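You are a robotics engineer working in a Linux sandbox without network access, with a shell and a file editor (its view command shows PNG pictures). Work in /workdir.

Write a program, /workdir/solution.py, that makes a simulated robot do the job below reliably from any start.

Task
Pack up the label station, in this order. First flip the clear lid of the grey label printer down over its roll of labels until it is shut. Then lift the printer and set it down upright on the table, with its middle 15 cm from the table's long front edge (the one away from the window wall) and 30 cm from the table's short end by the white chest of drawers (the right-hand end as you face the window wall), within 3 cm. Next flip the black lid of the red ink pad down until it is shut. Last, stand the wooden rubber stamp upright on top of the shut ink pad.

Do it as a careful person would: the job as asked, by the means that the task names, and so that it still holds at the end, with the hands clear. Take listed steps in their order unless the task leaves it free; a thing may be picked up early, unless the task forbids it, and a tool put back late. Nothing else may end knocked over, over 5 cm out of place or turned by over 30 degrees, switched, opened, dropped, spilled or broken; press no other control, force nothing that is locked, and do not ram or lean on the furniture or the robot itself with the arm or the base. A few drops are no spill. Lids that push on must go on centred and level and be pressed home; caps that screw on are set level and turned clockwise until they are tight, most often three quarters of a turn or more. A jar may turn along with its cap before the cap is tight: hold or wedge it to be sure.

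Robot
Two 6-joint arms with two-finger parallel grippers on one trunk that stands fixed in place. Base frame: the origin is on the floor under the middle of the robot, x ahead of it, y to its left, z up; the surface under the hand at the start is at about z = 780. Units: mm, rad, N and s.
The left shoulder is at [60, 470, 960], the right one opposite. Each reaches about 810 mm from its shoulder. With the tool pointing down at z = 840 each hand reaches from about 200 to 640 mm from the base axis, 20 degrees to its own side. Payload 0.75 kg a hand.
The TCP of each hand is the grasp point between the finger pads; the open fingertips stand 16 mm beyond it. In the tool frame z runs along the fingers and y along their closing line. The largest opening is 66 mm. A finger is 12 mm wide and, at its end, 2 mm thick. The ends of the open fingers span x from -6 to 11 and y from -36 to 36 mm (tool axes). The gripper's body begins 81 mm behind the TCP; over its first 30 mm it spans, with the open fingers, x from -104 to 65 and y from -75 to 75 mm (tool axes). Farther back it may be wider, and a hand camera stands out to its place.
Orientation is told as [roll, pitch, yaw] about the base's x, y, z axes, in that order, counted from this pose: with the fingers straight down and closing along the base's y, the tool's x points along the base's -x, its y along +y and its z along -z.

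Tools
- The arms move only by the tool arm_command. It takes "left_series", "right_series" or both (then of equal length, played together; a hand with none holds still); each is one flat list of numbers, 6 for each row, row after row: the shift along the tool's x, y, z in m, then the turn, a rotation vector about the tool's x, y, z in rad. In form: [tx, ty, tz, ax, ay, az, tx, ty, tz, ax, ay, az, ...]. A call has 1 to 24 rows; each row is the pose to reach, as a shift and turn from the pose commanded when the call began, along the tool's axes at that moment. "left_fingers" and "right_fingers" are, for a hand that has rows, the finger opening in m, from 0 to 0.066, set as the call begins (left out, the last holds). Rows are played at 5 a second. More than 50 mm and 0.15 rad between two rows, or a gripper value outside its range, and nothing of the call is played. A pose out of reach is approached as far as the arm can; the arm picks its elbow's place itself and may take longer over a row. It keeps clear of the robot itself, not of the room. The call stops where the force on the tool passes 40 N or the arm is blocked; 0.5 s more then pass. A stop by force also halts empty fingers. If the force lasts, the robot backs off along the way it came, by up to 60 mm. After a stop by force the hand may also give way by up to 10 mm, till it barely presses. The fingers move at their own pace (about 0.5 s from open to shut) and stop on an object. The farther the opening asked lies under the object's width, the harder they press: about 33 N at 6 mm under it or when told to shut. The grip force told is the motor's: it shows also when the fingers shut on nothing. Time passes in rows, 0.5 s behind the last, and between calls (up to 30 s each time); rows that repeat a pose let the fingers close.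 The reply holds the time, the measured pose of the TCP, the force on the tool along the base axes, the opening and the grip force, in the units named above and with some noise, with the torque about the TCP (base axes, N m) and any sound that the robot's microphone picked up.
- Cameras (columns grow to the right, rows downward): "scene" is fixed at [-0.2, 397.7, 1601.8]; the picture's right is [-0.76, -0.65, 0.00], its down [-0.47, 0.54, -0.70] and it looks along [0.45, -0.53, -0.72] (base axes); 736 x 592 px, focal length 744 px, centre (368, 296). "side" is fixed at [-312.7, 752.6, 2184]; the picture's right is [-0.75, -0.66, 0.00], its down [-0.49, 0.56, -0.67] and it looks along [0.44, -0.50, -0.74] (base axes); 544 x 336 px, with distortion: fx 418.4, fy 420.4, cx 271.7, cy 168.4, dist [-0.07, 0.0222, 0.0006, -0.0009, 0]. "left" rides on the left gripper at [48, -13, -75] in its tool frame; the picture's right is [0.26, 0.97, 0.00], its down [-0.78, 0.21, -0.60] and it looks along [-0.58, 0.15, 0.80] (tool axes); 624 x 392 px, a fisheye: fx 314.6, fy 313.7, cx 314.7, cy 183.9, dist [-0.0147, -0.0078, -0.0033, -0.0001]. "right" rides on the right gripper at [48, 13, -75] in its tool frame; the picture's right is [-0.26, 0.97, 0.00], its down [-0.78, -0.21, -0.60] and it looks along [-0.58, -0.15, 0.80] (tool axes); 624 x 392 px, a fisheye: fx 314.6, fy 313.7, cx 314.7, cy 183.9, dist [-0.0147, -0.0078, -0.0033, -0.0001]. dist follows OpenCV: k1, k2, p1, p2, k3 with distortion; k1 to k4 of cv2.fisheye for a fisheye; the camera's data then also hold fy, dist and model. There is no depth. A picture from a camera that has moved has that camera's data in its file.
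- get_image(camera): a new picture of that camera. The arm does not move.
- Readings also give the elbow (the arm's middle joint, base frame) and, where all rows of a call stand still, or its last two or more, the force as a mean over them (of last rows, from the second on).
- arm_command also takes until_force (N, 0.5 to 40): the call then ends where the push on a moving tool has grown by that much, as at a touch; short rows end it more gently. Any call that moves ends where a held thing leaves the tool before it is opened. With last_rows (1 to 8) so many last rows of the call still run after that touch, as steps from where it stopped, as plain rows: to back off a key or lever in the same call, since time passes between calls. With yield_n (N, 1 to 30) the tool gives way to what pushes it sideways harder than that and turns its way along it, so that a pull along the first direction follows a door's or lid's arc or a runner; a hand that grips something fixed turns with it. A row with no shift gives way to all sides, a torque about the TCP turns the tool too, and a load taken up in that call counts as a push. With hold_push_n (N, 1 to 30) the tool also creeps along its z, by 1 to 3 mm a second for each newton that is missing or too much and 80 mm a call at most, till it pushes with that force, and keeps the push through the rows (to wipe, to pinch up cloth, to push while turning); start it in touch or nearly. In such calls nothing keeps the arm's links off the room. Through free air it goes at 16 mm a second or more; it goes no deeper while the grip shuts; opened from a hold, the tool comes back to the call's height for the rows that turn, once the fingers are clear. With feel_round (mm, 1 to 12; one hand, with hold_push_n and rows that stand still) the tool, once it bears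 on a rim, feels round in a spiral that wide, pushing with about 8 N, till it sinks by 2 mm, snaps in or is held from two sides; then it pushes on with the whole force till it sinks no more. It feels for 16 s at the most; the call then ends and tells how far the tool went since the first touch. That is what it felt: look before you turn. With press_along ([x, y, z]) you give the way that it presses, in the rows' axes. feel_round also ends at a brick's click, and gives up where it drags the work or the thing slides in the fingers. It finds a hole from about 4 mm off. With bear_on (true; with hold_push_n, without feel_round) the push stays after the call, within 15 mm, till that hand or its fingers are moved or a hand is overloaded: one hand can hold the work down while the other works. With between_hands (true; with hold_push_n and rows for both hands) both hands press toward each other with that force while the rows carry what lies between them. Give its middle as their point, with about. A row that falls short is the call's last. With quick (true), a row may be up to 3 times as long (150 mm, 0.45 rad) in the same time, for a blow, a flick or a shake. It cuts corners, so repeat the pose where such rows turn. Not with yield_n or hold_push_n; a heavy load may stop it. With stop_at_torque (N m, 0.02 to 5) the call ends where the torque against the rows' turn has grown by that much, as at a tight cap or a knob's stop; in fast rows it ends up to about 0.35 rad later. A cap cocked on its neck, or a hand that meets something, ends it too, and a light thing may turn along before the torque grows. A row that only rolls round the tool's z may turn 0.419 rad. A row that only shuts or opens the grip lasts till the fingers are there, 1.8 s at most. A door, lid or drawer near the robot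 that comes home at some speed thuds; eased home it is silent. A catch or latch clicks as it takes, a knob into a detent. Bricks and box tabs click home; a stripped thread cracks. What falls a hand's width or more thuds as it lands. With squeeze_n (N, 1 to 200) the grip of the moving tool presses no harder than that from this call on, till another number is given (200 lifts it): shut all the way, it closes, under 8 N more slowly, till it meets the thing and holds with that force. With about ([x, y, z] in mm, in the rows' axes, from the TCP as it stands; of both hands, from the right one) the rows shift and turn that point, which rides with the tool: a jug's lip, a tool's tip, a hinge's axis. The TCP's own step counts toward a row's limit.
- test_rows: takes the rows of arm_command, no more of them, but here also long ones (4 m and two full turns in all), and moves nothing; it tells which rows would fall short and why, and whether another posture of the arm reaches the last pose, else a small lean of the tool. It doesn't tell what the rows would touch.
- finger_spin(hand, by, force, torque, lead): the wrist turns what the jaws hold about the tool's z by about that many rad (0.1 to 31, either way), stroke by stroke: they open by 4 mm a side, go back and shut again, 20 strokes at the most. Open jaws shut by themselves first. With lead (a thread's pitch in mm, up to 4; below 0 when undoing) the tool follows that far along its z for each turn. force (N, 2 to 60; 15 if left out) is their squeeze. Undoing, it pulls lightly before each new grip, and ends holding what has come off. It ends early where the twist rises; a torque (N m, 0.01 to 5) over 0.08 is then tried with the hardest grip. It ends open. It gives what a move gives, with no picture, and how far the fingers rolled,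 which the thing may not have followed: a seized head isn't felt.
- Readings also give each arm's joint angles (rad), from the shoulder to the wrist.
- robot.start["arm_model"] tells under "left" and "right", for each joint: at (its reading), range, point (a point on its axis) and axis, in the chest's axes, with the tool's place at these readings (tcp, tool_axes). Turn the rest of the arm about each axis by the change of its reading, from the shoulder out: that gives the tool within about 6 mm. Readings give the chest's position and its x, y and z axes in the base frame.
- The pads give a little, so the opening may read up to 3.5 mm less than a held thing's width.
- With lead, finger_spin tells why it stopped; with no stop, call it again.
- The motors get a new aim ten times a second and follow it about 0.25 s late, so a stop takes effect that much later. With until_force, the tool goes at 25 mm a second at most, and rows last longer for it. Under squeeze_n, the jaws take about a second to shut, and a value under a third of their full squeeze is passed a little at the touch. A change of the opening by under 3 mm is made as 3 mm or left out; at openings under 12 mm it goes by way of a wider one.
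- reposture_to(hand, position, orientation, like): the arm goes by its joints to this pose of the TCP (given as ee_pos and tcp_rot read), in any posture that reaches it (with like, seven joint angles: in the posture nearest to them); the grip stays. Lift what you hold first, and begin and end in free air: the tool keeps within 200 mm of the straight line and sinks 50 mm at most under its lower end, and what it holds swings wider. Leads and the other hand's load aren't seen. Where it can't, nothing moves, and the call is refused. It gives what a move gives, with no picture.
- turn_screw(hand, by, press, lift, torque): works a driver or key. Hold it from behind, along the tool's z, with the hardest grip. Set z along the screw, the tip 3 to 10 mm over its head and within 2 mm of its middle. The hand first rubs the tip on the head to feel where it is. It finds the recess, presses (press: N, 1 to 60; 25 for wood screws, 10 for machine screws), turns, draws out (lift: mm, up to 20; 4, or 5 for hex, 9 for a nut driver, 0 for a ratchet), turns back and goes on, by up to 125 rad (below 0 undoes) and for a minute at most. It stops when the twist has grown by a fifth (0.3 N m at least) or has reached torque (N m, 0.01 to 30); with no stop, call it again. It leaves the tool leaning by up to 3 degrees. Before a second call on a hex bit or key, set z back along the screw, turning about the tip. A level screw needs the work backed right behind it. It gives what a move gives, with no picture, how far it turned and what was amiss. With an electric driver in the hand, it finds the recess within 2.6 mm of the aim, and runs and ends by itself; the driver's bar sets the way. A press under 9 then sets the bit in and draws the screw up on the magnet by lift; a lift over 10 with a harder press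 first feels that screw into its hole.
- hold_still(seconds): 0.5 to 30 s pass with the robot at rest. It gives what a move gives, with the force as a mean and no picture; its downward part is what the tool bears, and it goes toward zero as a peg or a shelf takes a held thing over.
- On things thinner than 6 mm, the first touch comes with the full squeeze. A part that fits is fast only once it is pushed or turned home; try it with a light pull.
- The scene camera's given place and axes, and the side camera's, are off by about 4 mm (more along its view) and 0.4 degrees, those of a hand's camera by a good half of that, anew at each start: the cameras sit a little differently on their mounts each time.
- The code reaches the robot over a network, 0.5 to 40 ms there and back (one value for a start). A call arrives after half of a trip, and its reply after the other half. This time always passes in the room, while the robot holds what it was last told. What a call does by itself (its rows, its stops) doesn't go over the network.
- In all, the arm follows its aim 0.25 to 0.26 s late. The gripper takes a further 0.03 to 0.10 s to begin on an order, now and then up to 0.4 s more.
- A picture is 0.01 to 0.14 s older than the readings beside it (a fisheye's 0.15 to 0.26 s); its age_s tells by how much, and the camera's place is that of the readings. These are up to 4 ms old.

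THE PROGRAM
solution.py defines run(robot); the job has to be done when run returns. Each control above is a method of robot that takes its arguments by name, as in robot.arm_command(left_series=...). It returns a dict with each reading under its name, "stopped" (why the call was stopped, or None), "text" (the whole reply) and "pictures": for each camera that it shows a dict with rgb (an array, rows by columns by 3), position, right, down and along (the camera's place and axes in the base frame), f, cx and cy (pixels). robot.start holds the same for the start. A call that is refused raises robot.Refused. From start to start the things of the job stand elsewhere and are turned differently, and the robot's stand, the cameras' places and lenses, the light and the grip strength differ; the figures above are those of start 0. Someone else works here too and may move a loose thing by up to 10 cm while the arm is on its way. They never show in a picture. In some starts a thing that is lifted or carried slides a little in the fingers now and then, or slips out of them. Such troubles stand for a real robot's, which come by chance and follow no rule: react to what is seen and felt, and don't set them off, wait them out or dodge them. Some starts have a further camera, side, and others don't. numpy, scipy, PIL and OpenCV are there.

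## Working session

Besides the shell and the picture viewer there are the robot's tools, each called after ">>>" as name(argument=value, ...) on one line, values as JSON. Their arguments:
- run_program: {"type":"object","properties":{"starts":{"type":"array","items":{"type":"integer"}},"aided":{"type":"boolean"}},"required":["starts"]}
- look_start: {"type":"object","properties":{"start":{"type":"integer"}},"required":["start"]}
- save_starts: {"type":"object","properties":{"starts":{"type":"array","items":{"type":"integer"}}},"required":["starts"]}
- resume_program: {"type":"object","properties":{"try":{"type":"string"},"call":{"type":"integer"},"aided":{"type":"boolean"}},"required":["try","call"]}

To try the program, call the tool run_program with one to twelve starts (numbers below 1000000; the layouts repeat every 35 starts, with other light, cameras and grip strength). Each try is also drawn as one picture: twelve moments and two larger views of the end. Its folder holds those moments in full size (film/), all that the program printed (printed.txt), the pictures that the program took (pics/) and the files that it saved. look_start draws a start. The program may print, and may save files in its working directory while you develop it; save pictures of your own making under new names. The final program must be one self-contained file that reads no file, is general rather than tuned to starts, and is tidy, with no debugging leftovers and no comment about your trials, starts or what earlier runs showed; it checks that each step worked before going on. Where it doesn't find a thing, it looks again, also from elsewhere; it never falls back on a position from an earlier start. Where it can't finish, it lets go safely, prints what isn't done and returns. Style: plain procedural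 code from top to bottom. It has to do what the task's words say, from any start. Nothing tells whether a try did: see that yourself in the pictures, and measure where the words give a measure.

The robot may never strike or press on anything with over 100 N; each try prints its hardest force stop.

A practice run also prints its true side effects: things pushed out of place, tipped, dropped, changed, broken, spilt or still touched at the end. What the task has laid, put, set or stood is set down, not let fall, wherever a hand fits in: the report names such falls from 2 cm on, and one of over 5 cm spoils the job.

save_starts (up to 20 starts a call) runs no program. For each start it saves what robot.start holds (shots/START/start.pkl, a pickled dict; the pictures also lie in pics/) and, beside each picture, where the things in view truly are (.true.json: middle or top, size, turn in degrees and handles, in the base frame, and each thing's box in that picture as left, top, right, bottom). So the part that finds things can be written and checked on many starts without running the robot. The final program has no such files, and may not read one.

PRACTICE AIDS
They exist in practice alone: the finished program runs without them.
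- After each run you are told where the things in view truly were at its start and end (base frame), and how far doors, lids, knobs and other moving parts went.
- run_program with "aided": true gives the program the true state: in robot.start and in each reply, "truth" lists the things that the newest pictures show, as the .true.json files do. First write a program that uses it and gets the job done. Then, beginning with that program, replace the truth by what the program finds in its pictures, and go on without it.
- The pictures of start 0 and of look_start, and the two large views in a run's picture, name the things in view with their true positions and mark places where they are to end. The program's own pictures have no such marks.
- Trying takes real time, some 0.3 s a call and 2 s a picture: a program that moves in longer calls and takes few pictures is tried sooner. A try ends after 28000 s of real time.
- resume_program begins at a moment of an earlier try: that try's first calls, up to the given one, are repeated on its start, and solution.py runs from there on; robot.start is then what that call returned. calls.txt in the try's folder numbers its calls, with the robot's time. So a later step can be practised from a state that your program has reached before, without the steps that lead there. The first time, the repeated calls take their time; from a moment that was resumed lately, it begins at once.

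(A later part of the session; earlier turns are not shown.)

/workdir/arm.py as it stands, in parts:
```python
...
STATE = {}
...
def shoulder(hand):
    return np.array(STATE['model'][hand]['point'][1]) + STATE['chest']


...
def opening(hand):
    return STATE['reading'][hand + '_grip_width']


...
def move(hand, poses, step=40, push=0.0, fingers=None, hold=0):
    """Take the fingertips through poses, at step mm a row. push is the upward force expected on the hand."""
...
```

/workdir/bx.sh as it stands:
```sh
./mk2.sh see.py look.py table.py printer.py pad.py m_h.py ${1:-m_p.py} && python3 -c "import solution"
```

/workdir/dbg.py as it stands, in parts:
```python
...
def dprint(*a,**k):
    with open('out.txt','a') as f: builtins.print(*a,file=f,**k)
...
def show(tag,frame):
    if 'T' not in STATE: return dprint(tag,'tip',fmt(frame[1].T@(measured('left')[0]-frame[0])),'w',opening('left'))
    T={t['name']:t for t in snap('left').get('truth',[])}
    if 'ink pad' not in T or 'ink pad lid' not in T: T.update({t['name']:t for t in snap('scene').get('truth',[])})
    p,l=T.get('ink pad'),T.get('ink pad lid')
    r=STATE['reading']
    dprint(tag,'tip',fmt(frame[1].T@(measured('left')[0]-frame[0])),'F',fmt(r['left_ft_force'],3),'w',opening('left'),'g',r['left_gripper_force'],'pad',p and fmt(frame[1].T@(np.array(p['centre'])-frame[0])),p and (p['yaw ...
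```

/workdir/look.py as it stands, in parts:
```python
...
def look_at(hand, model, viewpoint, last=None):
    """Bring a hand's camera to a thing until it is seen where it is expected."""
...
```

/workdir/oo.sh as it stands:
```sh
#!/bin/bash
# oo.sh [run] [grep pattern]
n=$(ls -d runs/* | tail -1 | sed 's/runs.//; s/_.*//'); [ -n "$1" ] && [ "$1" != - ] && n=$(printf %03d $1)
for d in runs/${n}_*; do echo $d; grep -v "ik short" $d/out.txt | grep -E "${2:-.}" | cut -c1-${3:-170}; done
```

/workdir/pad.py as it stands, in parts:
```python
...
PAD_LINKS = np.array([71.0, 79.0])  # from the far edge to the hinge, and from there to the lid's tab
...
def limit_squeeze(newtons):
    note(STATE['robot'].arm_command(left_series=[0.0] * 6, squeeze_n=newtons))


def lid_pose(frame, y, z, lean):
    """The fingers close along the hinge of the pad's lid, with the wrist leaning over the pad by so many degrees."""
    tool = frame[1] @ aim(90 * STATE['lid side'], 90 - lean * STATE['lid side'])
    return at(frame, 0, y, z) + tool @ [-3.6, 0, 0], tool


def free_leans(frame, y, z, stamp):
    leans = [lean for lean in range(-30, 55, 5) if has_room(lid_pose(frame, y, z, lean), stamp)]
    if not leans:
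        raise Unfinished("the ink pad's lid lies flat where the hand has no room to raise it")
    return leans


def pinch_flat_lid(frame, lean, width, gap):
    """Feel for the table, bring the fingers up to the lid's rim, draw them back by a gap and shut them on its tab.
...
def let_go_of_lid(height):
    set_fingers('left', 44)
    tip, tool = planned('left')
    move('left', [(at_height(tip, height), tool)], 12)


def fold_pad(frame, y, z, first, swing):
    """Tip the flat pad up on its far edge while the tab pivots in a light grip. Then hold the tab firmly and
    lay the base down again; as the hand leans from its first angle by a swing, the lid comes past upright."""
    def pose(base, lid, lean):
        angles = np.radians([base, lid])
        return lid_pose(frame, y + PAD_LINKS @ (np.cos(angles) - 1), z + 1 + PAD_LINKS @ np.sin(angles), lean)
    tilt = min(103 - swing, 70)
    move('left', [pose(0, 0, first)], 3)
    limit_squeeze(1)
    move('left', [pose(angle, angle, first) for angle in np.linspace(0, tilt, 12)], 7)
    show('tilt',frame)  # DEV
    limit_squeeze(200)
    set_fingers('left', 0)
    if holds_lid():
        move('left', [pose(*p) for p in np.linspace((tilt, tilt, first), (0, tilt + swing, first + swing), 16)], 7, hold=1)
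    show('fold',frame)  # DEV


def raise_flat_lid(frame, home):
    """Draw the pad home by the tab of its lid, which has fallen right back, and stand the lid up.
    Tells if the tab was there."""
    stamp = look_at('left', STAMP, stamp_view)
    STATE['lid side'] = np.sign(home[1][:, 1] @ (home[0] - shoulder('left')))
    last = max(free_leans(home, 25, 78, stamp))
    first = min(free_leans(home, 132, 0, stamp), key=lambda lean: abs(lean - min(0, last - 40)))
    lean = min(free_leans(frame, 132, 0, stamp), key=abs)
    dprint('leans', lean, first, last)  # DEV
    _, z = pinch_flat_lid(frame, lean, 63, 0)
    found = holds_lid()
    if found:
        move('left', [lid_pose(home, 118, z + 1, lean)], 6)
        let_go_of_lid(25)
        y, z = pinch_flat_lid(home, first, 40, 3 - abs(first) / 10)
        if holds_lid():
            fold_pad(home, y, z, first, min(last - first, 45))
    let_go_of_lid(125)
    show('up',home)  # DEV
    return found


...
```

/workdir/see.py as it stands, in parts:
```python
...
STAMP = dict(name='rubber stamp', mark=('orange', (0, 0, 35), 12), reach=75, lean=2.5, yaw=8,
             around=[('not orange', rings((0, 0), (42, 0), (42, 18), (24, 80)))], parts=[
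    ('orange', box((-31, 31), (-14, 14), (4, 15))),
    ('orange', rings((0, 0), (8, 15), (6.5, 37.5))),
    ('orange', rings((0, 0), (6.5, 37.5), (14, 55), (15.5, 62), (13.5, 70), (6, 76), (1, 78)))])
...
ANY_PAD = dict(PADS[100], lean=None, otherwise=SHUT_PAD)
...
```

```bash
cd /workdir && for s in 5065 5048; do echo == $s; grep -v "ik short" runs/089_start$s/out.txt | awk '/pad  /{p=1} p' | grep -v "mount\|->" | cut -c1-150 | head -16; done; for s in 5051 5056; do echo == $s; grep -v "ik short" runs/089_start$s/out.txt | awk '/pad  /{p=1} p' | grep -v "mount\|->\|stamp" | cut -c1-150 | head -34; done
```

```text
== 5065
  t130 scene pad     q0.77 at  376   62  780 yaw  166 lean 0.0 lid 100/100 | true  381   68 yaw 166 tilt 0
  t133 left  pad     q0.92 at  390   78  774 yaw  164 lean 3.7 lid 100/100 | true  381   68 yaw 166 tilt 0 zero  0.0  0.0  0.0  0.0  0.0  0.0
  t136 left  pad     q0.84 at  390   62  782 yaw  166 lean 2.3 lid 100/100 | true  381   68 yaw 166 tilt 0 zero -0.1 -0.2 -0.2  2.1 -1.6  1.3
down   t141 tip  388   45  845 d485 e  0  -0   1 F  4  -3   6 lag -6  -6  -4 w0.0 g18 
pushed t144 tip  368  -34  830 d536 e  0   0   0 F-12  21   0 lag -6  -4  11 w0.0 g18 
  t148 left  pad     q0.28 at  340  -26  780 yaw  178 lean 0.0 lid 85/100 | true  331  -14 yaw 178 tilt 0 zero -0.1 -0.1 -0.1  2.6 -2.5  1.3
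  t148 left  pad     q0.05 at  324 -106  780 yaw   52 lean 0.0 lid 100/100 | true  331  -14 yaw 178 tilt 0 zero -0.1 -0.1 -0.1  2.6 -2.5  1.3
  t148 scene pad     q0.79 at  326  -20  780 yaw  178 lean 0.0 lid 100/100 | true  331  -14 yaw 178 tilt 0
  t152 left  pad     q0.87 at  338  -27  780 yaw  179 lean 0.0 lid 100/100 | true  331  -14 yaw 178 tilt 0 zero -0.1 -0.1 -0.1  2.6 -2.5  1.3
  t154 left  pad     q0.85 at  338  -27  780 yaw  179 lean 0.0 lid 100/100 | true  331  -14 yaw 178 tilt 0 zero -0.1 -0.1 -0.1  2.6 -2.5  1.3
down   t160 tip  337 -113  844 d537 e  1  -0   2 F  4  -7   6 lag -3  -5  -6 w0.0 g19 
  >> ['heard: thud']
pushed t166 tip  338   -5  815 d442 e -0   2  -1 F  9 -16  -6 lag  1  34  -5 w0.0 g18 
  sight left ink pad none -1.00
  t170 left  pad     q0.89 at  338  -26  780 yaw   -2 lean 0.0 lid 0/0 | true  331  -14 yaw 178 tilt 0 zero -0.1 -0.1 -0.1  2.6 -2.5  1.3
  t170 scene stamp   q0.81 at  264  188  780 yaw -118 lean 0.0 | true  270  193 yaw 54 tilt 0
== 5048
  t 69 scene pad     q0.86 at  433  199  780 yaw -127 lean 0.0 lid 100/100 | true  438  209 yaw -128 tilt 0
  t 72 left  pad     q0.96 at  437  214  774 yaw -131 lean 0.6 lid 100/100 | true  438  209 yaw -128 tilt 0 zero  0.0  0.0  0.0  0.0  0.0  0.0
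  t 75 left  pad     q0.95 at  440  216  777 yaw -128 lean 0.9 lid 100/100 | true  438  209 yaw -128 tilt 0 zero -0.4 -0.3 -0.2  0.2  0.1  2.6
down   t 81 tip  450  209  847 d460 e  0  -1   3 F  2  -1   6 lag -4 -12  -2 w0.0 g23 
pushed t 84 tip  515  157  834 d540 e  1  -2   4 F-17  13   1 lag -3  -6   2 w0.0 g23 
  t 87 left  pad     q0.79 at  463  163  780 yaw -121 lean 0.0 lid 100/109 | true  459  156 yaw -122 tilt 0 zero -0.4 -0.4 -0.3  0.1 -0.2  2.6
  t 90 left  pad     q0.94 at  464  164  780 yaw -121 lean 0.0 lid 100/109 | true  459  156 yaw -122 tilt 0 zero -0.4 -0.4 -0.3  0.1 -0.2  2.6
down   t 96 tip  537  118  844 d537 e -0  -1   2 F  2  -2   5 lag  1  -7  -6 w0.0 g22 
  >> ['heard: thud']
pushed t102 tip  446  173  815 d429 e -0  -0  -1 F 14 -10  -6 lag  0  32 -10 w0.0 g23 
  sight left ink pad none -1.00
  t104 left  pad     q0.93 at  463  164  780 yaw   59 lean 0.0 lid 0/0 | true  459  156 yaw -122 tilt 0 zero -0.4 -0.4 -0.3  0.1 -0.2  2.6
  t104 scene stamp   q0.80 at  313  237  780 yaw  -48 lean 0.0 | true  318  245 yaw -43 tilt 0
  t108 left  stamp   q0.96 at  324  251  779 yaw  -43 lean 1.1 | true  318  245 yaw -43 tilt 0 zero -0.4 -0.4 -0.3  0.1 -0.2  2.6
  t110 left  stamp   q0.96 at  322  250  780 yaw  -43 lean 1.4 | true  318  245 yaw -43 tilt 0 zero -0.4 -0.4 -0.3  0.2 -0.0  2.4
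down   t116 tip  507  136  785 d537 e  0  -0   0 F  3  -2   5 lag -2  -7  -4 w0.0 g21 
== 5051
  t100 scene pad     q0.89 at  295  121  780 yaw -148 lean 0.0 lid 100/100 | true  295  120 yaw -148 tilt 0
  t103 left  pad     q0.94 at  296  107  780 yaw -147 lean 1.7 lid 100/100 | true  295  120 yaw -148 tilt 0 zero  0.0  0.0  0.0  0.0  0.0  0.0
down   t109 tip  299  105  844 d441 e -1  -1  -0 F -4   6   2 lag  4 -10  -3 w0.0 g26 
pushed t112 tip  345   36  832 d519 e  2   0   2 F-11  18  -0 lag -1 -12   8 w0.0 g26 
  t115 left  pad     q0.91 at  294  114  780 yaw -148 lean 0.0 lid 178/178 | true  295  120 yaw -148 tilt 0 zero  0.1 -0.1 -0.0 -0.6  0.9 -0.6
leans 0 0 30
table tip   -0  136    3 F  10 -13  16 w 62.9 g 0.1 pad   -4   -4    7 (-148.0, 0) lid 178.0
in tip   -1  111    5 F  14 -22  -6 w 62.9 g 0.1 pad   -3   -9    7 (-148.0, 0) lid 178.0
shut tip    5  109    3 F   6 -13  10 w 31.0 g 32.7 pad   -3  -11    9 (-150.0, 3) lid 178.0
table tip    0  137    4 F   4  -7  13 w 40.0 g 0.1 pad   -5   -2    7 (-149.0, 0) lid 178.0
in tip    0  110    7 F  15 -23  -6 w 40.0 g 0.0 pad   -5   -9    7 (-148.0, 0) lid 178.0
shut tip    0  112    3 F  -1   2   7 w 31.0 g 32.9 pad   -5   -9    7 (-148.0, 0) lid 178.0
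  >> ['stopped in row 24 (left hand): the held thing left the tool; the commanded pose is now the measured one']
tilt tip    0   58  112 F   1  -1   0 w 10.7 g 0.0 pad   -7  -17    7 (-146.0, 0) lid 178.0
fold tip    0   58  112 F   4  -5  -5 w 0.0 g 25.9 pad   -7  -17    7 (-146.0, 0) lid 178.0
up tip    0   60  132 F   0   0  -9 w 43.5 g 0.0 pad   -7  -17    7 (-146.0, 0) lid 178.0
  t195 left  pad     q0.92 at  289  128  780 yaw -145 lean 0.0 lid 178/178 | true  290  133 yaw -146 tilt 0 zero  0.1 -0.1 -0.2 -0.7  1.3 -0.7
  t197 left  pad     q0.90 at  289  127  780 yaw -145 lean 0.0 lid 178/178 | true  290  133 yaw -146 tilt 0 zero  0.1 -0.1 -0.2 -0.7  1.3 -0.7
leans 0 0 30
table tip    0  134    3 F   0  -2  18 w 65.5 g 0.0 pad   -4   -4    7 (-146.0, 0) lid 178.0
in tip   -1  114    6 F  15 -21  -5 w 62.6 g 0.0 pad   -3   -6    7 (-145.0, 0) lid 178.0
shut tip    2  113    4 F   7  -9  12 w 31.0 g 33.4 pad   -2   -8    7 (-145.0, 0) lid 178.0
table tip   -0  136    3 F   2  -1  14 w 39.7 g 0.0 pad   -5   -2    7 (-149.0, 0) lid 178.0
in tip    0  111    5 F  15 -22  -6 w 40.0 g 0.0 pad   -5   -9    7 (-148.0, 0) lid 178.0
shut tip    1  113    4 F   6 -11  11 w 31.0 g 33.0 pad   -5   -9    7 (-149.0, 0) lid 178.0
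  >> ['stopped in row 24 (left hand): the held thing left the tool; the commanded pose is now the measured one']
tilt tip    1   60  112 F  -0  -1   1 w 15.1 g 0.1 pad   -3  -22    7 (-150.0, 0) lid 178.0
fold tip    1   60  113 F   4  -8  -4 w 0.0 g 26.0 pad   -3  -22    7 (-150.0, 0) lid 178.0
up tip    1   62  133 F  -0   0  -9 w 43.5 g 0.1 pad   -3  -22    7 (-150.0, 0) lid 178.0
  t273 left  pad     q0.93 at  285  130  780 yaw -149 lean 0.0 lid 178/178 | true  285  135 yaw -150 tilt 0 zero  0.1 -0.2 -0.3 -0.7  1.5 -0.7
  t276 left  pad     q0.91 at  284  130  780 yaw -149 lean 0.0 lid 178/178 | true  285  135 yaw -150 tilt 0 zero  0.1 -0.2 -0.3 -0.7  1.5 -0.7
leans 0 0 30
table tip    1  136    5 F   1  -2  13 w 65.5 g 0.0 pad   -3   -3    7 (-150.0, 0) lid 178.0
in tip    2  113    8 F  13 -22  -5 w 65.5 g 0.0 pad   -4   -7    7 (-149.0, 0) lid 178.0
== 5056
  t108 scene pad     q0.81 at  400  139  780 yaw  145 lean 0.0 lid 100/100 | true  457  159 yaw -121 tilt 0
  t112 left  pad     q0.86 at  466  160  779 yaw -121 lean 3.7 lid 100/100 | true  457  159 yaw -121 tilt 0 zero  0.0  0.0  0.0  0.0  0.0  0.0
  t114 left  pad     q0.96 at  455  152  778 yaw -120 lean 1.4 lid 100/100 | true  457  159 yaw -121 tilt 0 zero  0.0 -0.2 -0.1  2.4  0.6  0.6
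down   t120 tip  461  147  846 d459 e  1  -1   2 F  3  -2   5 lag -3 -10  -8 w0.0 g26 
pushed t123 tip  530  105  831 d537 e -1  -3   1 F-18  12  -0 lag  2  -5   5 w0.0 g26 
  t126 left  pad     q0.93 at  452  152  780 yaw -120 lean 0.0 lid 178/178 | true  457  159 yaw -121 tilt 0 zero  0.0 -0.3 -0.2  2.6  1.2  0.7
leans 20 20 35
table tip    0  135    7 F  -7   5  12 w 63.0 g 0.0 pad   -9    1    7 (-121.0, 0) lid 178.0
in tip   -3  110   10 F  21 -15  -5 w 63.0 g 0.1 pad   -9   -9    7 (-122.0, 0) lid 178.0
shut tip    8  109    7 F   5  -6   6 w 30.9 g 32.9 pad  -10  -13    7 (-123.0, 0) lid 178.0
table tip   -1  136    7 F  -2   1  12 w 39.9 g 0.1 pad  -16   -3    7 (-123.0, 0) lid 178.0
in tip    1  112    8 F  20 -17  -5 w 39.9 g 0.2 pad  -15   -9    7 (-122.0, 0) lid 178.0
shut tip    2  113    7 F  13 -10   3 w 30.9 g 33.7 pad  -15   -9    7 (-122.0, 0) lid 178.0
  >> ['stopped in row 10 (left hand): the held thing left the tool; the commanded pose is now the measured one']
tilt tip    1   10  150 F  -0  -1   0 w 18.0 g 0.1 pad  -12  -10    7 (-122.0, 0) lid 178.0
fold tip    1   11  152 F  -2   1  -8 w 0.0 g 25.3 pad  -12  -10    7 (-122.0, 0) lid 178.0
up tip   -1   14  136 F   3  -1   6 w 44.1 g 0.1 pad  -12  -10    7 (-122.0, 0) lid 178.0
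  t207 left  pad     q0.94 at  443  161  780 yaw -121 lean 0.0 lid 178/178 | true  448  168 yaw -122 tilt 0 zero  0.0 -0.3 -0.3  2.6  1.3  0.7
leans 15 20 35
table tip   -1  136    6 F   3  -2  10 w 62.7 g 0.0 pad   -8    1    7 (-122.0, 0) lid 178.0
in tip   -2  108    6 F  21 -16  -5 w 63.0 g 0.0 pad  -10  -12    7 (-123.0, 0) lid 178.0
shut tip    6  107    7 F  -7   3   7 w 30.9 g 33.0 pad  -10  -15    7 (-123.0, 0) lid 178.0
table tip   -1  135    8 F  -2   2  12 w 39.9 g 0.1 pad  -16   -0    7 (-121.0, 0) lid 178.0
in tip    1  113   11 F  20 -15  -6 w 39.9 g 0.1 pad  -19   -6    7 (-122.0, 0) lid 178.0
shut tip    2  115    7 F   2  -2   6 w 30.9 g 32.9 pad  -18   -7    7 (-123.0, 0) lid 178.0
  >> ['stopped in row 10 (left hand): the held thing left the tool; the commanded pose is now the measured one']
tilt tip   -1   14  149 F  -5   4  -3 w 22.8 g 0.0 pad  -12   -6    7 (-122.0, 0) lid 178.0
fold tip   -1   15  150 F   7  -6  -3 w 0.0 g 26.1 pad  -12   -6    7 (-122.0, 0) lid 178.0
up tip   -1   18  136 F   2  -3   7 w 44.1 g 0.1 pad  -12   -6    7 (-122.0, 0) lid 178.0
  t298 left  pad     q0.94 at  446  160  780 yaw -120 lean 0.0 lid 178/178 | true  451  166 yaw -122 tilt 0 zero  0.0 -0.4 -0.3  2.6  1.4  0.7
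leans 15 20 35
table tip    1  135    7 F  -2  -1  10 w 63.0 g 0.0 pad   -8    1    7 (-122.0, 0) lid 178.0
in tip   -0  112   12 F  21 -16  -5 w 63.0 g 0.0 pad   -8   -7    7 (-122.0, 0) lid 178.0
shut tip    4  112    7 F  -3  -0   6 w 30.9 g 32.7 pad  -10  -10    7 (-121.0, 0) lid 178.0
```

```bash
cd /workdir && awk '$0~/ 11[0-9]\.[0-9]/' runs/089_start5051/calls.txt | cut -c1-100 | head; awk '$0~/ 12[3-7]\.[0-9]/' runs/089_start5056/calls.txt | cut -c1-100 | head -5; ls runs/089_start5051/pics | wc -l; grep -n "tab" pad.py | head -20
```

```text
71 111.7 s arm_command
72 112.8 s arm_command
73 115.0 s arm_command
74 115.0 s get_image
75 115.8 s get_image
76 118.1 s arm_command
77 118.1 s get_image
71 124.0 s arm_command
72 126.1 s arm_command
73 126.1 s get_image
74 127.0 s get_image
168
7:PAD_LINKS = np.array([71.0, 79.0])  # from the far edge to the hinge, and from there to the lid's tab
70:    """Feel for the table, bring the fingers up to the lid's rim, draw them back by a gap and shut them on its tab.
79:    show('table',frame)  # DEV
102:    """Tip the flat pad up on its far edge while the tab pivots in a light grip. Then hold the tab firmly and
120:    """Draw the pad home by the tab of its lid, which has fallen right back, and stand the lid up.
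121:    Tells if the tab was there."""
177:    """The hand's pose around the knob of a stamp that stands so many mm above a point on the table."""
218:    """Take the pinched stamp low over the table to the pad and lower it onto the lid.
```

```bash
cd /workdir && ls runs/089_start5051/pics | sed -n '20,60p' | tr '\n' ' '; sed -n '95,135p' runs/089_start5051/calls.txt | cut -c1-70 | awk '{print $1,$2,$3,$4,$5}' | tr '\n' ';'
```

```text
023_right.png 038_scene.json 038_scene.png 043_scene.json 043_scene.png 047_right.json 047_right.png 050_right.json 050_right.png 065_scene.json 065_scene.png 070_scene.json 070_scene.png 074_right.json 074_right.png 077_right.json 077_right.png 079_scene.json 079_scene.png 081_left.json 081_left.png 090_left.json 090_left.png 091_scene.json 091_scene.png 093_left.json 093_left.png 108_left.json 108_left.png 115_left.json 115_left.png 122_left.json 122_left.png 135_left.json 135_left.png 139_left.json 139_left.png 147_left.json 147_left.png 152_left.json 152_left.png 95 150.9 s get_image ;96 151.8 s arm_command ;97 152.7 s arm_command ;98 153.6 s arm_command ;99 154.5 s arm_command ;100 155.6 s arm_command ;101 157.7 s arm_command ;102 157.7 s get_image ;103 158.7 s arm_command ;104 160.4 s arm_command ;105 161.3 s arm_command ;106 162.8 s arm_command ;107 163.9 s arm_command ;108 164.8 s arm_command ;109 165.9 s arm_command ;110 167.1 s arm_command ;111 168.2 s arm_command ;112 169.3 s arm_command ;113 169.3 s get_image ;114 170.8 s arm_command ;115 171.7 s arm_command ;116 173.7 s arm_command ;117 173.7 s get_image ;118 174.8 s arm_command ;119 175.7 s arm_command ;120 176.6 s arm_command ;121 177.5 s arm_command ;122 178.6 s arm_command ;123 180.3 s arm_command ;124 180.4 s get_image ;125 181.1 s arm_command ;126 181.8 s arm_command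 ;127 188.1 s arm_command ;128 188.1 s get_image ;129 188.8 s arm_command ;130 190.3 s arm_command ;131 190.3 s get_image ;132 192.1 s arm_command ;133 193.0 s arm_command ;134 193.0 s get_image ;135 194.9 s arm_command ;
```

```bash
cd /workdir && cat > m_p.py <<'P'
def experiment():
    f=look_at('left', ANY_PAD, pad_view)
    stamp = look_at('left', STAMP, stamp_view)
    home=f
    STATE['lid side'] = np.sign(home[1][:, 1] @ (home[0] - shoulder('left')))
    last = max(free_leans(home, 25, 78, stamp))
    first = min(free_leans(home, 132, 0, stamp), key=lambda lean: abs(lean - min(0, last - 40)))
    dprint('leans',first,last, free_leans(home, 132, 0, stamp))
    y, z = pinch_flat_lid(f, first, 58, GAP - abs(first) / 10)
    frame=f
    def pose(base, lid, lean):
        angles = np.radians([base, lid])
        return lid_pose(frame, y + PAD_LINKS @ (np.cos(angles) - 1), z + 1 + PAD_LINKS @ np.sin(angles), lean)
    move('left', [pose(0, 0, first)], 3)
    limit_squeeze(SQ)
    for a in range(0,70,10):
        move('left', [pose(angle, angle, first) for angle in np.linspace(a, a+10, 3)], 7)
        show('a%d'%(a+10),frame)
        if opening('left')<27: break
GAP=3; SQ=1
P
./bx.sh
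```

```text
(no output)
```

>>> resume_program(try="089_start5051", call=73, aided=true)

```text
start 5051: the program ran to its end; ended at 183 s after 51 calls; force stops 0; side effects: none; picture: runs/090_start5051/film.png
truly, at the start (base frame, mm): printer lid middle [464.0, -26.0, 890.0], turned to 105.0 degrees (shut 0.0, open 105.0); label printer middle [316.0, -26.0, 820.0], turned -90.0 degrees; sorting table top [656.0, 258.0, 780.0], turned -90.0 degrees; ink pad lid middle [320.0, 79.0, 822.0], turned to 100.3 degrees (shut 0.0, open 178.0); rubber stamp middle [287.0, 280.0, 819.0], turned 30.0 degrees; ink pad middle [295.0, 120.0, 787.0], turned -148.0 degrees; printer lid latch middle [303.0, -71.0, 864.0], slid to -0.0 (shut 0.0, open 6.0); print key middle [268.0, -66.0, 858.0], slid to -0.0 (shut 0.0, open 3.0); label roll middle [360.0, -26.0, 828.0], turned 0.0 degrees; printer power switch middle [267.0, 14.0, 859.0], turned to -12.0 degrees (shut -12.0, open 12.0); parcel scale tare button middle [605.0, -101.0, 809.0], slid to -0.0 (shut 0.0, open 2.0); delivery card middle [580.0, -260.0, 780.0], turned -90.0 degrees; mailing bag middle [615.0, 241.0, 793.0], turned -164.0 degrees
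truly, at the end (base frame, mm): printer lid middle [426.0, -240.0, 868.0], turned to 0.1 degrees (shut 0.0, open 105.0); label printer middle [371.0, -240.0, 820.0], turned -91.0 degrees; sorting table top [656.0, 258.0, 780.0], turned -90.0 degrees; ink pad lid middle [321.0, 69.0, 784.0], turned to 178.0 degrees (shut 0.0, open 178.0); rubber stamp middle [287.0, 280.0, 819.0], turned 30.0 degrees; ink pad middle [285.0, 132.0, 787.0], turned -151.0 degrees; printer lid latch middle [358.0, -285.0, 864.0], slid to -0.0 (shut 0.0, open 6.0); print key middle [323.0, -279.0, 858.0], slid to -0.0 (shut 0.0, open 3.0); printer power switch middle [323.0, -199.0, 859.0], turned to -12.0 degrees (shut -12.0, open 12.0); label roll middle [432.0, -238.0, 828.0], turned 179.0 degrees; mailing bag middle [615.0, 241.0, 793.0], turned -164.0 degrees; delivery card middle [580.0, -260.0, 780.0], turned -90.0 degrees; parcel scale middle [720.0, -20.0, 794.0], turned -90.0 degrees
truly, parts that move: printer lid turns from 0 (shut) to 105 (open) degrees: 105 at the start, -0 to 105 on the way, 0.1 at the end; ink pad lid turns from 0 (shut) to 178 (open) degrees: 100.3 at the start, 100.3 to 178 on the way, 178 at the end; printer lid latch slides from 0 (shut) to 6 (open) mm: -0 at the start, -0 to 0.9 on the way, -0 at the end; print key slides from 0 (shut) to 3 (open) mm: -0 at the start, -0 to -0 on the way, -0 at the end; printer power switch turns from -12 (shut) to 12 (open) degrees: -12 at the start, -12 to -12 on the way, -12 at the end; parcel scale tare button slides from 0 (shut) to 2 (open) mm: -0 at the start, -0 to -0 on the way, -0 at the end
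```

```bash
cd /workdir && ./oo.sh - '^(a[0-9]|leans|table|in|shut|  >>)' 150; ls runs/090*/pics | tr '\n' ' '
```

```text
runs/090_start5051
leans 0 30 [0, 5, 10, 15, 20, 25, 30]
table tip   -0  136    3 F  11 -14  16 w 57.7 g 0.0 pad   -6  -12    7 (-148.0, 0) lid 178.0
in tip   -0  109    5 F  16 -25  -6 w 58.0 g 0.1 pad   -6  -15    7 (-148.0, 0) lid 178.0
shut tip    6  111    4 F  -8   8   8 w 31.0 g 33.2 pad   -6  -15    7 (-151.0, 0) lid 178.0
a10 tip    1  107   24 F  13 -21  -7 w 31.9 g 3.2 pad  -10  -17    7 (-150.0, 1) lid 163.0
a20 tip    1  101   48 F  14 -21  -6 w 31.6 g 2.4 pad   -6  -15   10 (-148.0, 4) lid 151.1
a30 tip    1   90   72 F  13 -20  -4 w 31.9 g 2.6 pad   -6  -22   21 (-148.0, 24) lid 170.5
a40 tip    1   75   94 F  12 -20  -4 w 31.9 g 3.0 pad   -7  -30   32 (-148.0, 35) lid 178.0
a50 tip    1   56  113 F  12 -19  -2 w 31.9 g 3.3 pad   -6  -38   37 (-148.0, 44) lid 178.0
  >> ['stopped in row 4 (left hand): the held thing left the tool; the commanded pose is now the measured one']
a60 tip    0   43  123 F   1  -2   2 w 14.8 g 0.1 pad   -4  -28    7 (-151.0, 0) lid 178.0
094_left.json 094_left.png 096_left.json 096_left.png 097_scene.json 097_scene.png 099_left.json 099_left.png 101_left.json 101_left.png 102_scene.json 102_scene.png 104_left.json 104_left.png 119_left.json 119_left.png 126_left.json 126_left.png 134_left.json 134_left.png 138_left.json 138_left.png 140_left.json 140_left.png 142_left.json 142_left.png 144_left.json 144_left.png 147_left.json 147_left.png 149_left.json 149_left.png 
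```

```bash
cd /workdir && python3 - <<'P'
s=open('m_p.py').read()
s=s[:s.index("    for a in range(0,70,10)")]+'''    swing=min(last-first,45)
    for a in range(0,80,16):
        move('left', [pose(0, angle, first+swing*angle/80) for angle in np.linspace(a, a+16, 4)], 7)
        show('a%d'%(a+16),frame)
        if opening('left')<27: break
    limit_squeeze(200)
    let_go_of_lid(125)
    show('a0',frame)
GAP=3; SQ=1
'''
open('m_p.py','w').write(s)
P
./bx.sh
```

```text
(no output)
```

>>> resume_program(try="089_start5051", call=73, aided=true)

```text
start 5051: the program ran to its end; ended at 184 s after 51 calls; force stops 0; side effects: none; picture: runs/091_start5051/film.png
truly, at the start (base frame, mm): printer lid middle [464.0, -26.0, 890.0], turned to 105.0 degrees (shut 0.0, open 105.0); label printer middle [316.0, -26.0, 820.0], turned -90.0 degrees; sorting table top [656.0, 258.0, 780.0], turned -90.0 degrees; ink pad lid middle [320.0, 79.0, 822.0], turned to 100.3 degrees (shut 0.0, open 178.0); rubber stamp middle [287.0, 280.0, 819.0], turned 30.0 degrees; ink pad middle [295.0, 120.0, 787.0], turned -148.0 degrees; printer lid latch middle [303.0, -71.0, 864.0], slid to -0.0 (shut 0.0, open 6.0); print key middle [268.0, -66.0, 858.0], slid to -0.0 (shut 0.0, open 3.0); label roll middle [360.0, -26.0, 828.0], turned 0.0 degrees; printer power switch middle [267.0, 14.0, 859.0], turned to -12.0 degrees (shut -12.0, open 12.0); parcel scale tare button middle [605.0, -101.0, 809.0], slid to -0.0 (shut 0.0, open 2.0); delivery card middle [580.0, -260.0, 780.0], turned -90.0 degrees; mailing bag middle [615.0, 241.0, 793.0], turned -164.0 degrees
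truly, at the end (base frame, mm): printer lid middle [426.0, -240.0, 868.0], turned to 0.1 degrees (shut 0.0, open 105.0); label printer middle [371.0, -240.0, 820.0], turned -91.0 degrees; sorting table top [656.0, 258.0, 780.0], turned -90.0 degrees; ink pad lid middle [309.0, 96.0, 784.0], turned to 178.0 degrees (shut 0.0, open 178.0); rubber stamp middle [287.0, 280.0, 819.0], turned 30.0 degrees; ink pad middle [272.0, 158.0, 787.0], turned -149.0 degrees; printer lid latch middle [358.0, -285.0, 864.0], slid to -0.0 (shut 0.0, open 6.0); print key middle [323.0, -279.0, 858.0], slid to -0.0 (shut 0.0, open 3.0); printer power switch middle [323.0, -199.0, 859.0], turned to -12.0 degrees (shut -12.0, open 12.0); label roll middle [432.0, -238.0, 828.0], turned 179.0 degrees; parcel scale tare button middle [605.0, -101.0, 809.0], slid to -0.0 (shut 0.0, open 2.0); mailing bag middle [615.0, 241.0, 793.0], turned -164.0 degrees; delivery card middle [580.0, -260.0, 780.0], turned -90.0 degrees; parcel scale middle [720.0, -20.0, 794.0], turned -90.0 degrees
truly, parts that move: printer lid turns from 0 (shut) to 105 (open) degrees: 105 at the start, 0.1 to 105 on the way, 0.1 at the end; ink pad lid turns from 0 (shut) to 178 (open) degrees: 100.3 at the start, 100.3 to 178 on the way, 178 at the end; printer lid latch slides from 0 (shut) to 6 (open) mm: -0 at the start, -0 to -0 on the way, -0 at the end; print key slides from 0 (shut) to 3 (open) mm: -0 at the start, -0 to -0 on the way, -0 at the end; printer power switch turns from -12 (shut) to 12 (open) degrees: -12 at the start, -12 to -12 on the way, -12 at the end; parcel scale tare button slides from 0 (shut) to 2 (open) mm: -0 at the start, -0 to -0 on the way, -0 at the end
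```

```bash
cd /workdir && ./oo.sh - '^(a[0-9]|leans|table|in|shut|  >>)' 150
```

```text
runs/091_start5051
leans 0 30 [0, 5, 10, 15, 20, 25, 30]
table tip   -0  138    3 F  11 -15  14 w 58.0 g 0.0 pad   -6  -11    7 (-148.0, 0) lid 178.0
in tip    0  109    7 F  15 -22  -5 w 58.0 g 0.0 pad   -6  -13    7 (-148.0, 0) lid 178.0
shut tip    7  112    3 F   8 -16  12 w 31.0 g 32.7 pad   -5  -14    7 (-150.0, 0) lid 178.0
a16 tip    1  106   21 F  14 -20  -6 w 31.9 g 3.4 pad   -9  -18    7 (-150.0, 0) lid 166.2
a32 tip    1   98   41 F  12 -19  -4 w 31.9 g 3.4 pad   -8  -20    7 (-149.0, 0) lid 151.7
a48 tip    1   83   58 F  10 -17  -5 w 31.9 g 3.2 pad   -7  -27    7 (-149.0, 1) lid 140.1
a64 tip    1   64   70 F   9 -14  -5 w 31.9 g 3.1 pad   -7  -39   10 (-149.0, 4) lid 136.7
a80 tip   -0   42   77 F   9 -14  -6 w 31.9 g 3.6 pad   -7  -56   10 (-149.0, 5) lid 131.0
a0 tip   -1   44  118 F   0   0 -10 w 44.1 g 0.0 pad   -7  -56    7 (-149.0, 0) lid 178.0
```

```bash
cd /workdir && sed -i 's/tilt = min(103 - swing, 70)/tilt = min(82 - swing, 56)/' pad.py && cat > m_p.py <<'P'
def experiment():
    f=look_at('left', ANY_PAD, pad_view)
    home=f
    raise_flat_lid(f,home)
P
./bx.sh
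```

```text
(no output)
```

>>> resume_program(try="089_start5051", call=73, aided=true)

```text
start 5051: the program ran to its end; ended at 210 s after 69 calls; force stops 0; side effects: none; picture: runs/092_start5051/film.png
truly, at the start (base frame, mm): printer lid middle [464.0, -26.0, 890.0], turned to 105.0 degrees (shut 0.0, open 105.0); label printer middle [316.0, -26.0, 820.0], turned -90.0 degrees; sorting table top [656.0, 258.0, 780.0], turned -90.0 degrees; ink pad lid middle [320.0, 79.0, 822.0], turned to 100.3 degrees (shut 0.0, open 178.0); rubber stamp middle [287.0, 280.0, 819.0], turned 30.0 degrees; ink pad middle [295.0, 120.0, 787.0], turned -148.0 degrees; printer lid latch middle [303.0, -71.0, 864.0], slid to -0.0 (shut 0.0, open 6.0); print key middle [268.0, -66.0, 858.0], slid to -0.0 (shut 0.0, open 3.0); label roll middle [360.0, -26.0, 828.0], turned 0.0 degrees; printer power switch middle [267.0, 14.0, 859.0], turned to -12.0 degrees (shut -12.0, open 12.0); parcel scale tare button middle [605.0, -101.0, 809.0], slid to -0.0 (shut 0.0, open 2.0); delivery card middle [580.0, -260.0, 780.0], turned -90.0 degrees; mailing bag middle [615.0, 241.0, 793.0], turned -164.0 degrees
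truly, at the end (base frame, mm): printer lid middle [426.0, -240.0, 868.0], turned to 0.1 degrees (shut 0.0, open 105.0); label printer middle [371.0, -240.0, 820.0], turned -91.0 degrees; sorting table top [656.0, 258.0, 780.0], turned -90.0 degrees; ink pad lid middle [324.0, 71.0, 784.0], turned to 178.0 degrees (shut 0.0, open 178.0); rubber stamp middle [287.0, 280.0, 819.0], turned 30.0 degrees; ink pad middle [286.0, 133.0, 787.0], turned -149.0 degrees; printer lid latch middle [358.0, -285.0, 864.0], slid to -0.0 (shut 0.0, open 6.0); print key middle [323.0, -279.0, 858.0], slid to -0.0 (shut 0.0, open 3.0); printer power switch middle [323.0, -199.0, 859.0], turned to -12.0 degrees (shut -12.0, open 12.0); label roll middle [432.0, -238.0, 828.0], turned 179.0 degrees; parcel scale tare button middle [605.0, -101.0, 809.0], slid to -0.0 (shut 0.0, open 2.0); mailing bag middle [615.0, 241.0, 793.0], turned -164.0 degrees; delivery card middle [580.0, -260.0, 780.0], turned -90.0 degrees; parcel scale middle [720.0, -20.0, 794.0], turned -90.0 degrees
truly, parts that move: printer lid turns from 0 (shut) to 105 (open) degrees: 105 at the start, 0.1 to 105 on the way, 0.1 at the end; ink pad lid turns from 0 (shut) to 178 (open) degrees: 100.3 at the start, 100.3 to 178 on the way, 178 at the end; printer lid latch slides from 0 (shut) to 6 (open) mm: -0 at the start, -0 to -0 on the way, -0 at the end; print key slides from 0 (shut) to 3 (open) mm: -0 at the start, -0 to -0 on the way, -0 at the end; printer power switch turns from -12 (shut) to 12 (open) degrees: -12 at the start, -12 to -12 on the way, -12 at the end; parcel scale tare button slides from 0 (shut) to 2 (open) mm: -0 at the start, -0 to -0 on the way, -0 at the end
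```

>>> resume_program(try="089_start5056", call=72, aided=true)

```text
start 5056: the program ran to its end; ended at 237 s after 73 calls; force stops 0; side effects: none; picture: runs/093_start5056/film.png
truly, at the start (base frame, mm): printer lid middle [563.0, -15.0, 890.0], turned to 105.0 degrees (shut 0.0, open 105.0); label printer middle [415.0, -15.0, 820.0], turned -90.0 degrees; sorting table top [756.0, 307.0, 780.0], turned -90.0 degrees; ink pad lid middle [498.0, 134.0, 822.0], turned to 100.3 degrees (shut 0.0, open 178.0); rubber stamp middle [396.0, 294.0, 819.0], turned 51.0 degrees; ink pad middle [457.0, 159.0, 787.0], turned -121.0 degrees; printer power switch middle [366.0, 25.0, 859.0], turned to -12.0 degrees (shut -12.0, open 12.0); print key middle [367.0, -55.0, 858.0], slid to -0.0 (shut 0.0, open 3.0); printer lid latch middle [402.0, -60.0, 864.0], slid to -0.0 (shut 0.0, open 6.0); label roll middle [459.0, -15.0, 828.0], turned 0.0 degrees
truly, at the end (base frame, mm): printer lid middle [520.0, -194.0, 868.0], turned to 0.3 degrees (shut 0.0, open 105.0); label printer middle [465.0, -193.0, 820.0], turned -91.0 degrees; sorting table top [756.0, 307.0, 780.0], turned -90.0 degrees; ink pad lid middle [507.0, 143.0, 821.0], turned to 105.3 degrees (shut 0.0, open 178.0); rubber stamp middle [396.0, 294.0, 819.0], turned 51.0 degrees; ink pad middle [463.0, 168.0, 787.0], turned -119.0 degrees; mailing bag middle [715.0, 291.0, 793.0], turned -164.0 degrees; parcel scale tare button middle [705.0, -51.0, 809.0], slid to -0.0 (shut 0.0, open 2.0); print key middle [416.0, -233.0, 858.0], slid to -0.0 (shut 0.0, open 3.0); printer lid latch middle [452.0, -238.0, 864.0], slid to -0.0 (shut 0.0, open 6.0); printer power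 switch middle [417.0, -153.0, 859.0], turned to -12.0 degrees (shut -12.0, open 12.0); label roll middle [509.0, -191.0, 828.0], turned -1.0 degrees; parcel scale middle [820.0, 30.0, 794.0], turned -90.0 degrees; delivery card middle [680.0, -210.0, 780.0], turned -90.0 degrees
truly, parts that move: printer lid turns from 0 (shut) to 105 (open) degrees: 105 at the start, -0 to 105 on the way, 0.3 at the end; ink pad lid turns from 0 (shut) to 178 (open) degrees: 100.3 at the start, 100.3 to 178 on the way, 105.3 at the end; printer power switch turns from -12 (shut) to 12 (open) degrees: -12 at the start, -12 to -12 on the way, -12 at the end; print key slides from 0 (shut) to 3 (open) mm: -0 at the start, -0 to -0 on the way, -0 at the end; printer lid latch slides from 0 (shut) to 6 (open) mm: -0 at the start, -0 to 3.4 on the way, -0 at the end; parcel scale tare button slides from 0 (shut) to 2 (open) mm: -0 at the start, -0 to -0 on the way, -0 at the end
```

```bash
cd /workdir && for n in 92 93; do ./oo.sh $n '^(a[0-9]|leans|shut|tilt|fold|up|  >>)' 150; done
```

```text
runs/092_start5051
leans 0 0 30
shut tip    8  109    2 F  -2  -1   8 w 31.0 g 32.6 pad   -3  -13    7 (-150.0, 0) lid 178.0
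shut tip    3  113    2 F   4  -8   9 w 31.0 g 33.2 pad   -7  -10    7 (-149.0, 0) lid 178.0
  >> ['stopped in row 23 (left hand): the held thing left the tool; the commanded pose is now the measured one']
tilt tip   -0   53  118 F   0   2  -1 w 18.0 g 0.0 pad   -5  -24    7 (-149.0, 0) lid 178.0
fold tip   -0   53  119 F  -2   3  -7 w 0.0 g 25.9 pad   -5  -24    7 (-149.0, 0) lid 178.0
up tip   -0   55  132 F  -1  -0  -9 w 43.8 g 0.0 pad   -5  -24    7 (-149.0, 0) lid 178.0
runs/093_start5056
leans 20 20 35
shut tip   -3  113    7 F -15  12   3 w 31.2 g 32.9 pad   -1  -15    7 (-116.0, 0) lid 178.0
shut tip   -1  114    7 F   2  -2   6 w 31.2 g 33.1 pad    0  -14    8 (-116.0, 1) lid 178.0
tilt tip   -1   47  131 F  18 -13   0 w 31.8 g 2.1 pad   -9  -23   32 (-120.0, 53) lid 168.4
fold tip   -2   61   90 F  11  -9  -2 w 30.9 g 29.8 pad  -11   -7    7 (-119.0, 0) lid 101.3
up tip   -1   60  125 F  -1   2  -9 w 44.1 g 0.0 pad  -11   -7    7 (-119.0, 0) lid 105.3
```

```bash
cd /workdir && sed -i 's|40, 3 - abs(first) / 10)|40, 1)|' pad.py && ./bx.sh
```

```text
(no output)
```

>>> resume_program(try="089_start5051", call=73, aided=true)

```text
start 5051: the program ran to its end; ended at 205 s after 70 calls; force stops 0; side effects: none; picture: runs/094_start5051/film.png
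truly, at the start (base frame, mm): printer lid middle [464.0, -26.0, 890.0], turned to 105.0 degrees (shut 0.0, open 105.0); label printer middle [316.0, -26.0, 820.0], turned -90.0 degrees; sorting table top [656.0, 258.0, 780.0], turned -90.0 degrees; ink pad lid middle [320.0, 79.0, 822.0], turned to 100.3 degrees (shut 0.0, open 178.0); rubber stamp middle [287.0, 280.0, 819.0], turned 30.0 degrees; ink pad middle [295.0, 120.0, 787.0], turned -148.0 degrees; printer lid latch middle [303.0, -71.0, 864.0], slid to -0.0 (shut 0.0, open 6.0); print key middle [268.0, -66.0, 858.0], slid to -0.0 (shut 0.0, open 3.0); label roll middle [360.0, -26.0, 828.0], turned 0.0 degrees; printer power switch middle [267.0, 14.0, 859.0], turned to -12.0 degrees (shut -12.0, open 12.0); parcel scale tare button middle [605.0, -101.0, 809.0], slid to -0.0 (shut 0.0, open 2.0); delivery card middle [580.0, -260.0, 780.0], turned -90.0 degrees; mailing bag middle [615.0, 241.0, 793.0], turned -164.0 degrees
truly, at the end (base frame, mm): printer lid middle [426.0, -240.0, 868.0], turned to 0.1 degrees (shut 0.0, open 105.0); label printer middle [371.0, -240.0, 820.0], turned -91.0 degrees; sorting table top [656.0, 258.0, 780.0], turned -90.0 degrees; ink pad lid middle [327.0, 66.0, 784.0], turned to 178.0 degrees (shut 0.0, open 178.0); rubber stamp middle [287.0, 280.0, 819.0], turned 30.0 degrees; ink pad middle [289.0, 127.0, 787.0], turned -148.0 degrees; printer lid latch middle [358.0, -285.0, 864.0], slid to -0.0 (shut 0.0, open 6.0); print key middle [323.0, -279.0, 858.0], slid to -0.0 (shut 0.0, open 3.0); printer power switch middle [323.0, -199.0, 859.0], turned to -12.0 degrees (shut -12.0, open 12.0); label roll middle [432.0, -238.0, 828.0], turned 179.0 degrees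; parcel scale tare button middle [605.0, -101.0, 809.0], slid to -0.0 (shut 0.0, open 2.0); mailing bag middle [615.0, 241.0, 793.0], turned -164.0 degrees; delivery card middle [580.0, -260.0, 780.0], turned -90.0 degrees; parcel scale middle [720.0, -20.0, 794.0], turned -90.0 degrees
truly, parts that move: printer lid turns from 0 (shut) to 105 (open) degrees: 105 at the start, 0.1 to 105 on the way, 0.1 at the end; ink pad lid turns from 0 (shut) to 178 (open) degrees: 100.3 at the start, 100.3 to 178 on the way, 178 at the end; printer lid latch slides from 0 (shut) to 6 (open) mm: -0 at the start, -0 to -0 on the way, -0 at the end; print key slides from 0 (shut) to 3 (open) mm: -0 at the start, -0 to -0 on the way, -0 at the end; printer power switch turns from -12 (shut) to 12 (open) degrees: -12 at the start, -12 to -12 on the way, -12 at the end; parcel scale tare button slides from 0 (shut) to 2 (open) mm: -0 at the start, -0 to -0 on the way, -0 at the end
```

```bash
cd /workdir && ./oo.sh - '^(a[0-9]|leans|in|shut|tilt|fold|up|  >>)' 150
```

```text
runs/094_start5051
leans 0 0 30
in tip    2  111    5 F  14 -23  -5 w 62.9 g 0.0 pad   -6   -9    7 (-148.0, 0) lid 178.0
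shut tip    3  111    2 F  -0  -1   9 w 31.0 g 33.0 pad   -5  -13    7 (-149.0, 0) lid 178.0
in tip   -0  108    5 F  16 -23  -6 w 40.0 g 0.0 pad   -7  -13    7 (-148.0, 0) lid 178.0
shut tip    2  110    3 F  -3   4   6 w 31.0 g 32.6 pad   -7  -13    7 (-149.0, 0) lid 178.0
  >> ['stopped in row 23 (left hand): the held thing left the tool; the commanded pose is now the measured one']
tilt tip    0   56  117 F   0   1   1 w 15.7 g 0.0 pad   -5  -16    7 (-148.0, 0) lid 178.0
fold tip    1   57  118 F   4  -7  -4 w 0.0 g 25.5 pad   -5  -16    7 (-148.0, 0) lid 178.0
up tip    1   58  132 F  -1  -0  -9 w 43.8 g 0.1 pad   -5  -16    7 (-148.0, 0) lid 178.0
```

```bash
cd /workdir && sed -i 's|pinch_flat_lid(home, first, 40, 1)|pinch_flat_lid(home, first, 40, 3 - abs(first) / 10)|; s/tilt = min(82 - swing, 56)/tilt = min(76 - swing, 56)/' pad.py && ./bx.sh
```

```text
(no output)
```

>>> resume_program(try="089_start5051", call=73, aided=true)

```text
start 5051: the program ran to its end; ended at 212 s after 72 calls; force stops 0; side effects: none; picture: runs/095_start5051/film.png
truly, at the start (base frame, mm): printer lid middle [464.0, -26.0, 890.0], turned to 105.0 degrees (shut 0.0, open 105.0); label printer middle [316.0, -26.0, 820.0], turned -90.0 degrees; sorting table top [656.0, 258.0, 780.0], turned -90.0 degrees; ink pad lid middle [320.0, 79.0, 822.0], turned to 100.3 degrees (shut 0.0, open 178.0); rubber stamp middle [287.0, 280.0, 819.0], turned 30.0 degrees; ink pad middle [295.0, 120.0, 787.0], turned -148.0 degrees; printer lid latch middle [303.0, -71.0, 864.0], slid to -0.0 (shut 0.0, open 6.0); print key middle [268.0, -66.0, 858.0], slid to -0.0 (shut 0.0, open 3.0); label roll middle [360.0, -26.0, 828.0], turned 0.0 degrees; printer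 power switch middle [267.0, 14.0, 859.0], turned to -12.0 degrees (shut -12.0, open 12.0); parcel scale tare button middle [605.0, -101.0, 809.0], slid to -0.0 (shut 0.0, open 2.0); delivery card middle [580.0, -260.0, 780.0], turned -90.0 degrees; mailing bag middle [615.0, 241.0, 793.0], turned -164.0 degrees
truly, at the end (base frame, mm): printer lid middle [426.0, -240.0, 868.0], turned to 0.1 degrees (shut 0.0, open 105.0); label printer middle [371.0, -240.0, 820.0], turned -91.0 degrees; sorting table top [656.0, 258.0, 780.0], turned -90.0 degrees; ink pad lid middle [337.0, 99.0, 784.0], turned to 178.0 degrees (shut 0.0, open 178.0); rubber stamp middle [287.0, 280.0, 819.0], turned 30.0 degrees; ink pad middle [280.0, 144.0, 787.0], turned -128.0 degrees; printer lid latch middle [358.0, -285.0, 864.0], slid to -0.0 (shut 0.0, open 6.0); print key middle [323.0, -279.0, 858.0], slid to -0.0 (shut 0.0, open 3.0); printer power switch middle [323.0, -199.0, 859.0], turned to -12.0 degrees (shut -12.0, open 12.0); label roll middle [432.0, -238.0, 828.0], turned 179.0 degrees; parcel scale tare button middle [605.0, -101.0, 809.0], slid to -0.0 (shut 0.0, open 2.0); mailing bag middle [615.0, 241.0, 793.0], turned -164.0 degrees; parcel scale middle [720.0, -20.0, 794.0], turned -90.0 degrees; delivery card middle [580.0, -260.0, 780.0], turned -90.0 degrees
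truly, parts that move: printer lid turns from 0 (shut) to 105 (open) degrees: 105 at the start, 0.1 to 105 on the way, 0.1 at the end; ink pad lid turns from 0 (shut) to 178 (open) degrees: 100.3 at the start, 100.3 to 178 on the way, 178 at the end; printer lid latch slides from 0 (shut) to 6 (open) mm: -0 at the start, -0 to -0 on the way, -0 at the end; print key slides from 0 (shut) to 3 (open) mm: -0 at the start, -0 to -0 on the way, -0 at the end; printer power switch turns from -12 (shut) to 12 (open) degrees: -12 at the start, -12 to -12 on the way, -12 at the end; parcel scale tare button slides from 0 (shut) to 2 (open) mm: -0 at the start, -0 to -0 on the way, -0 at the end
```

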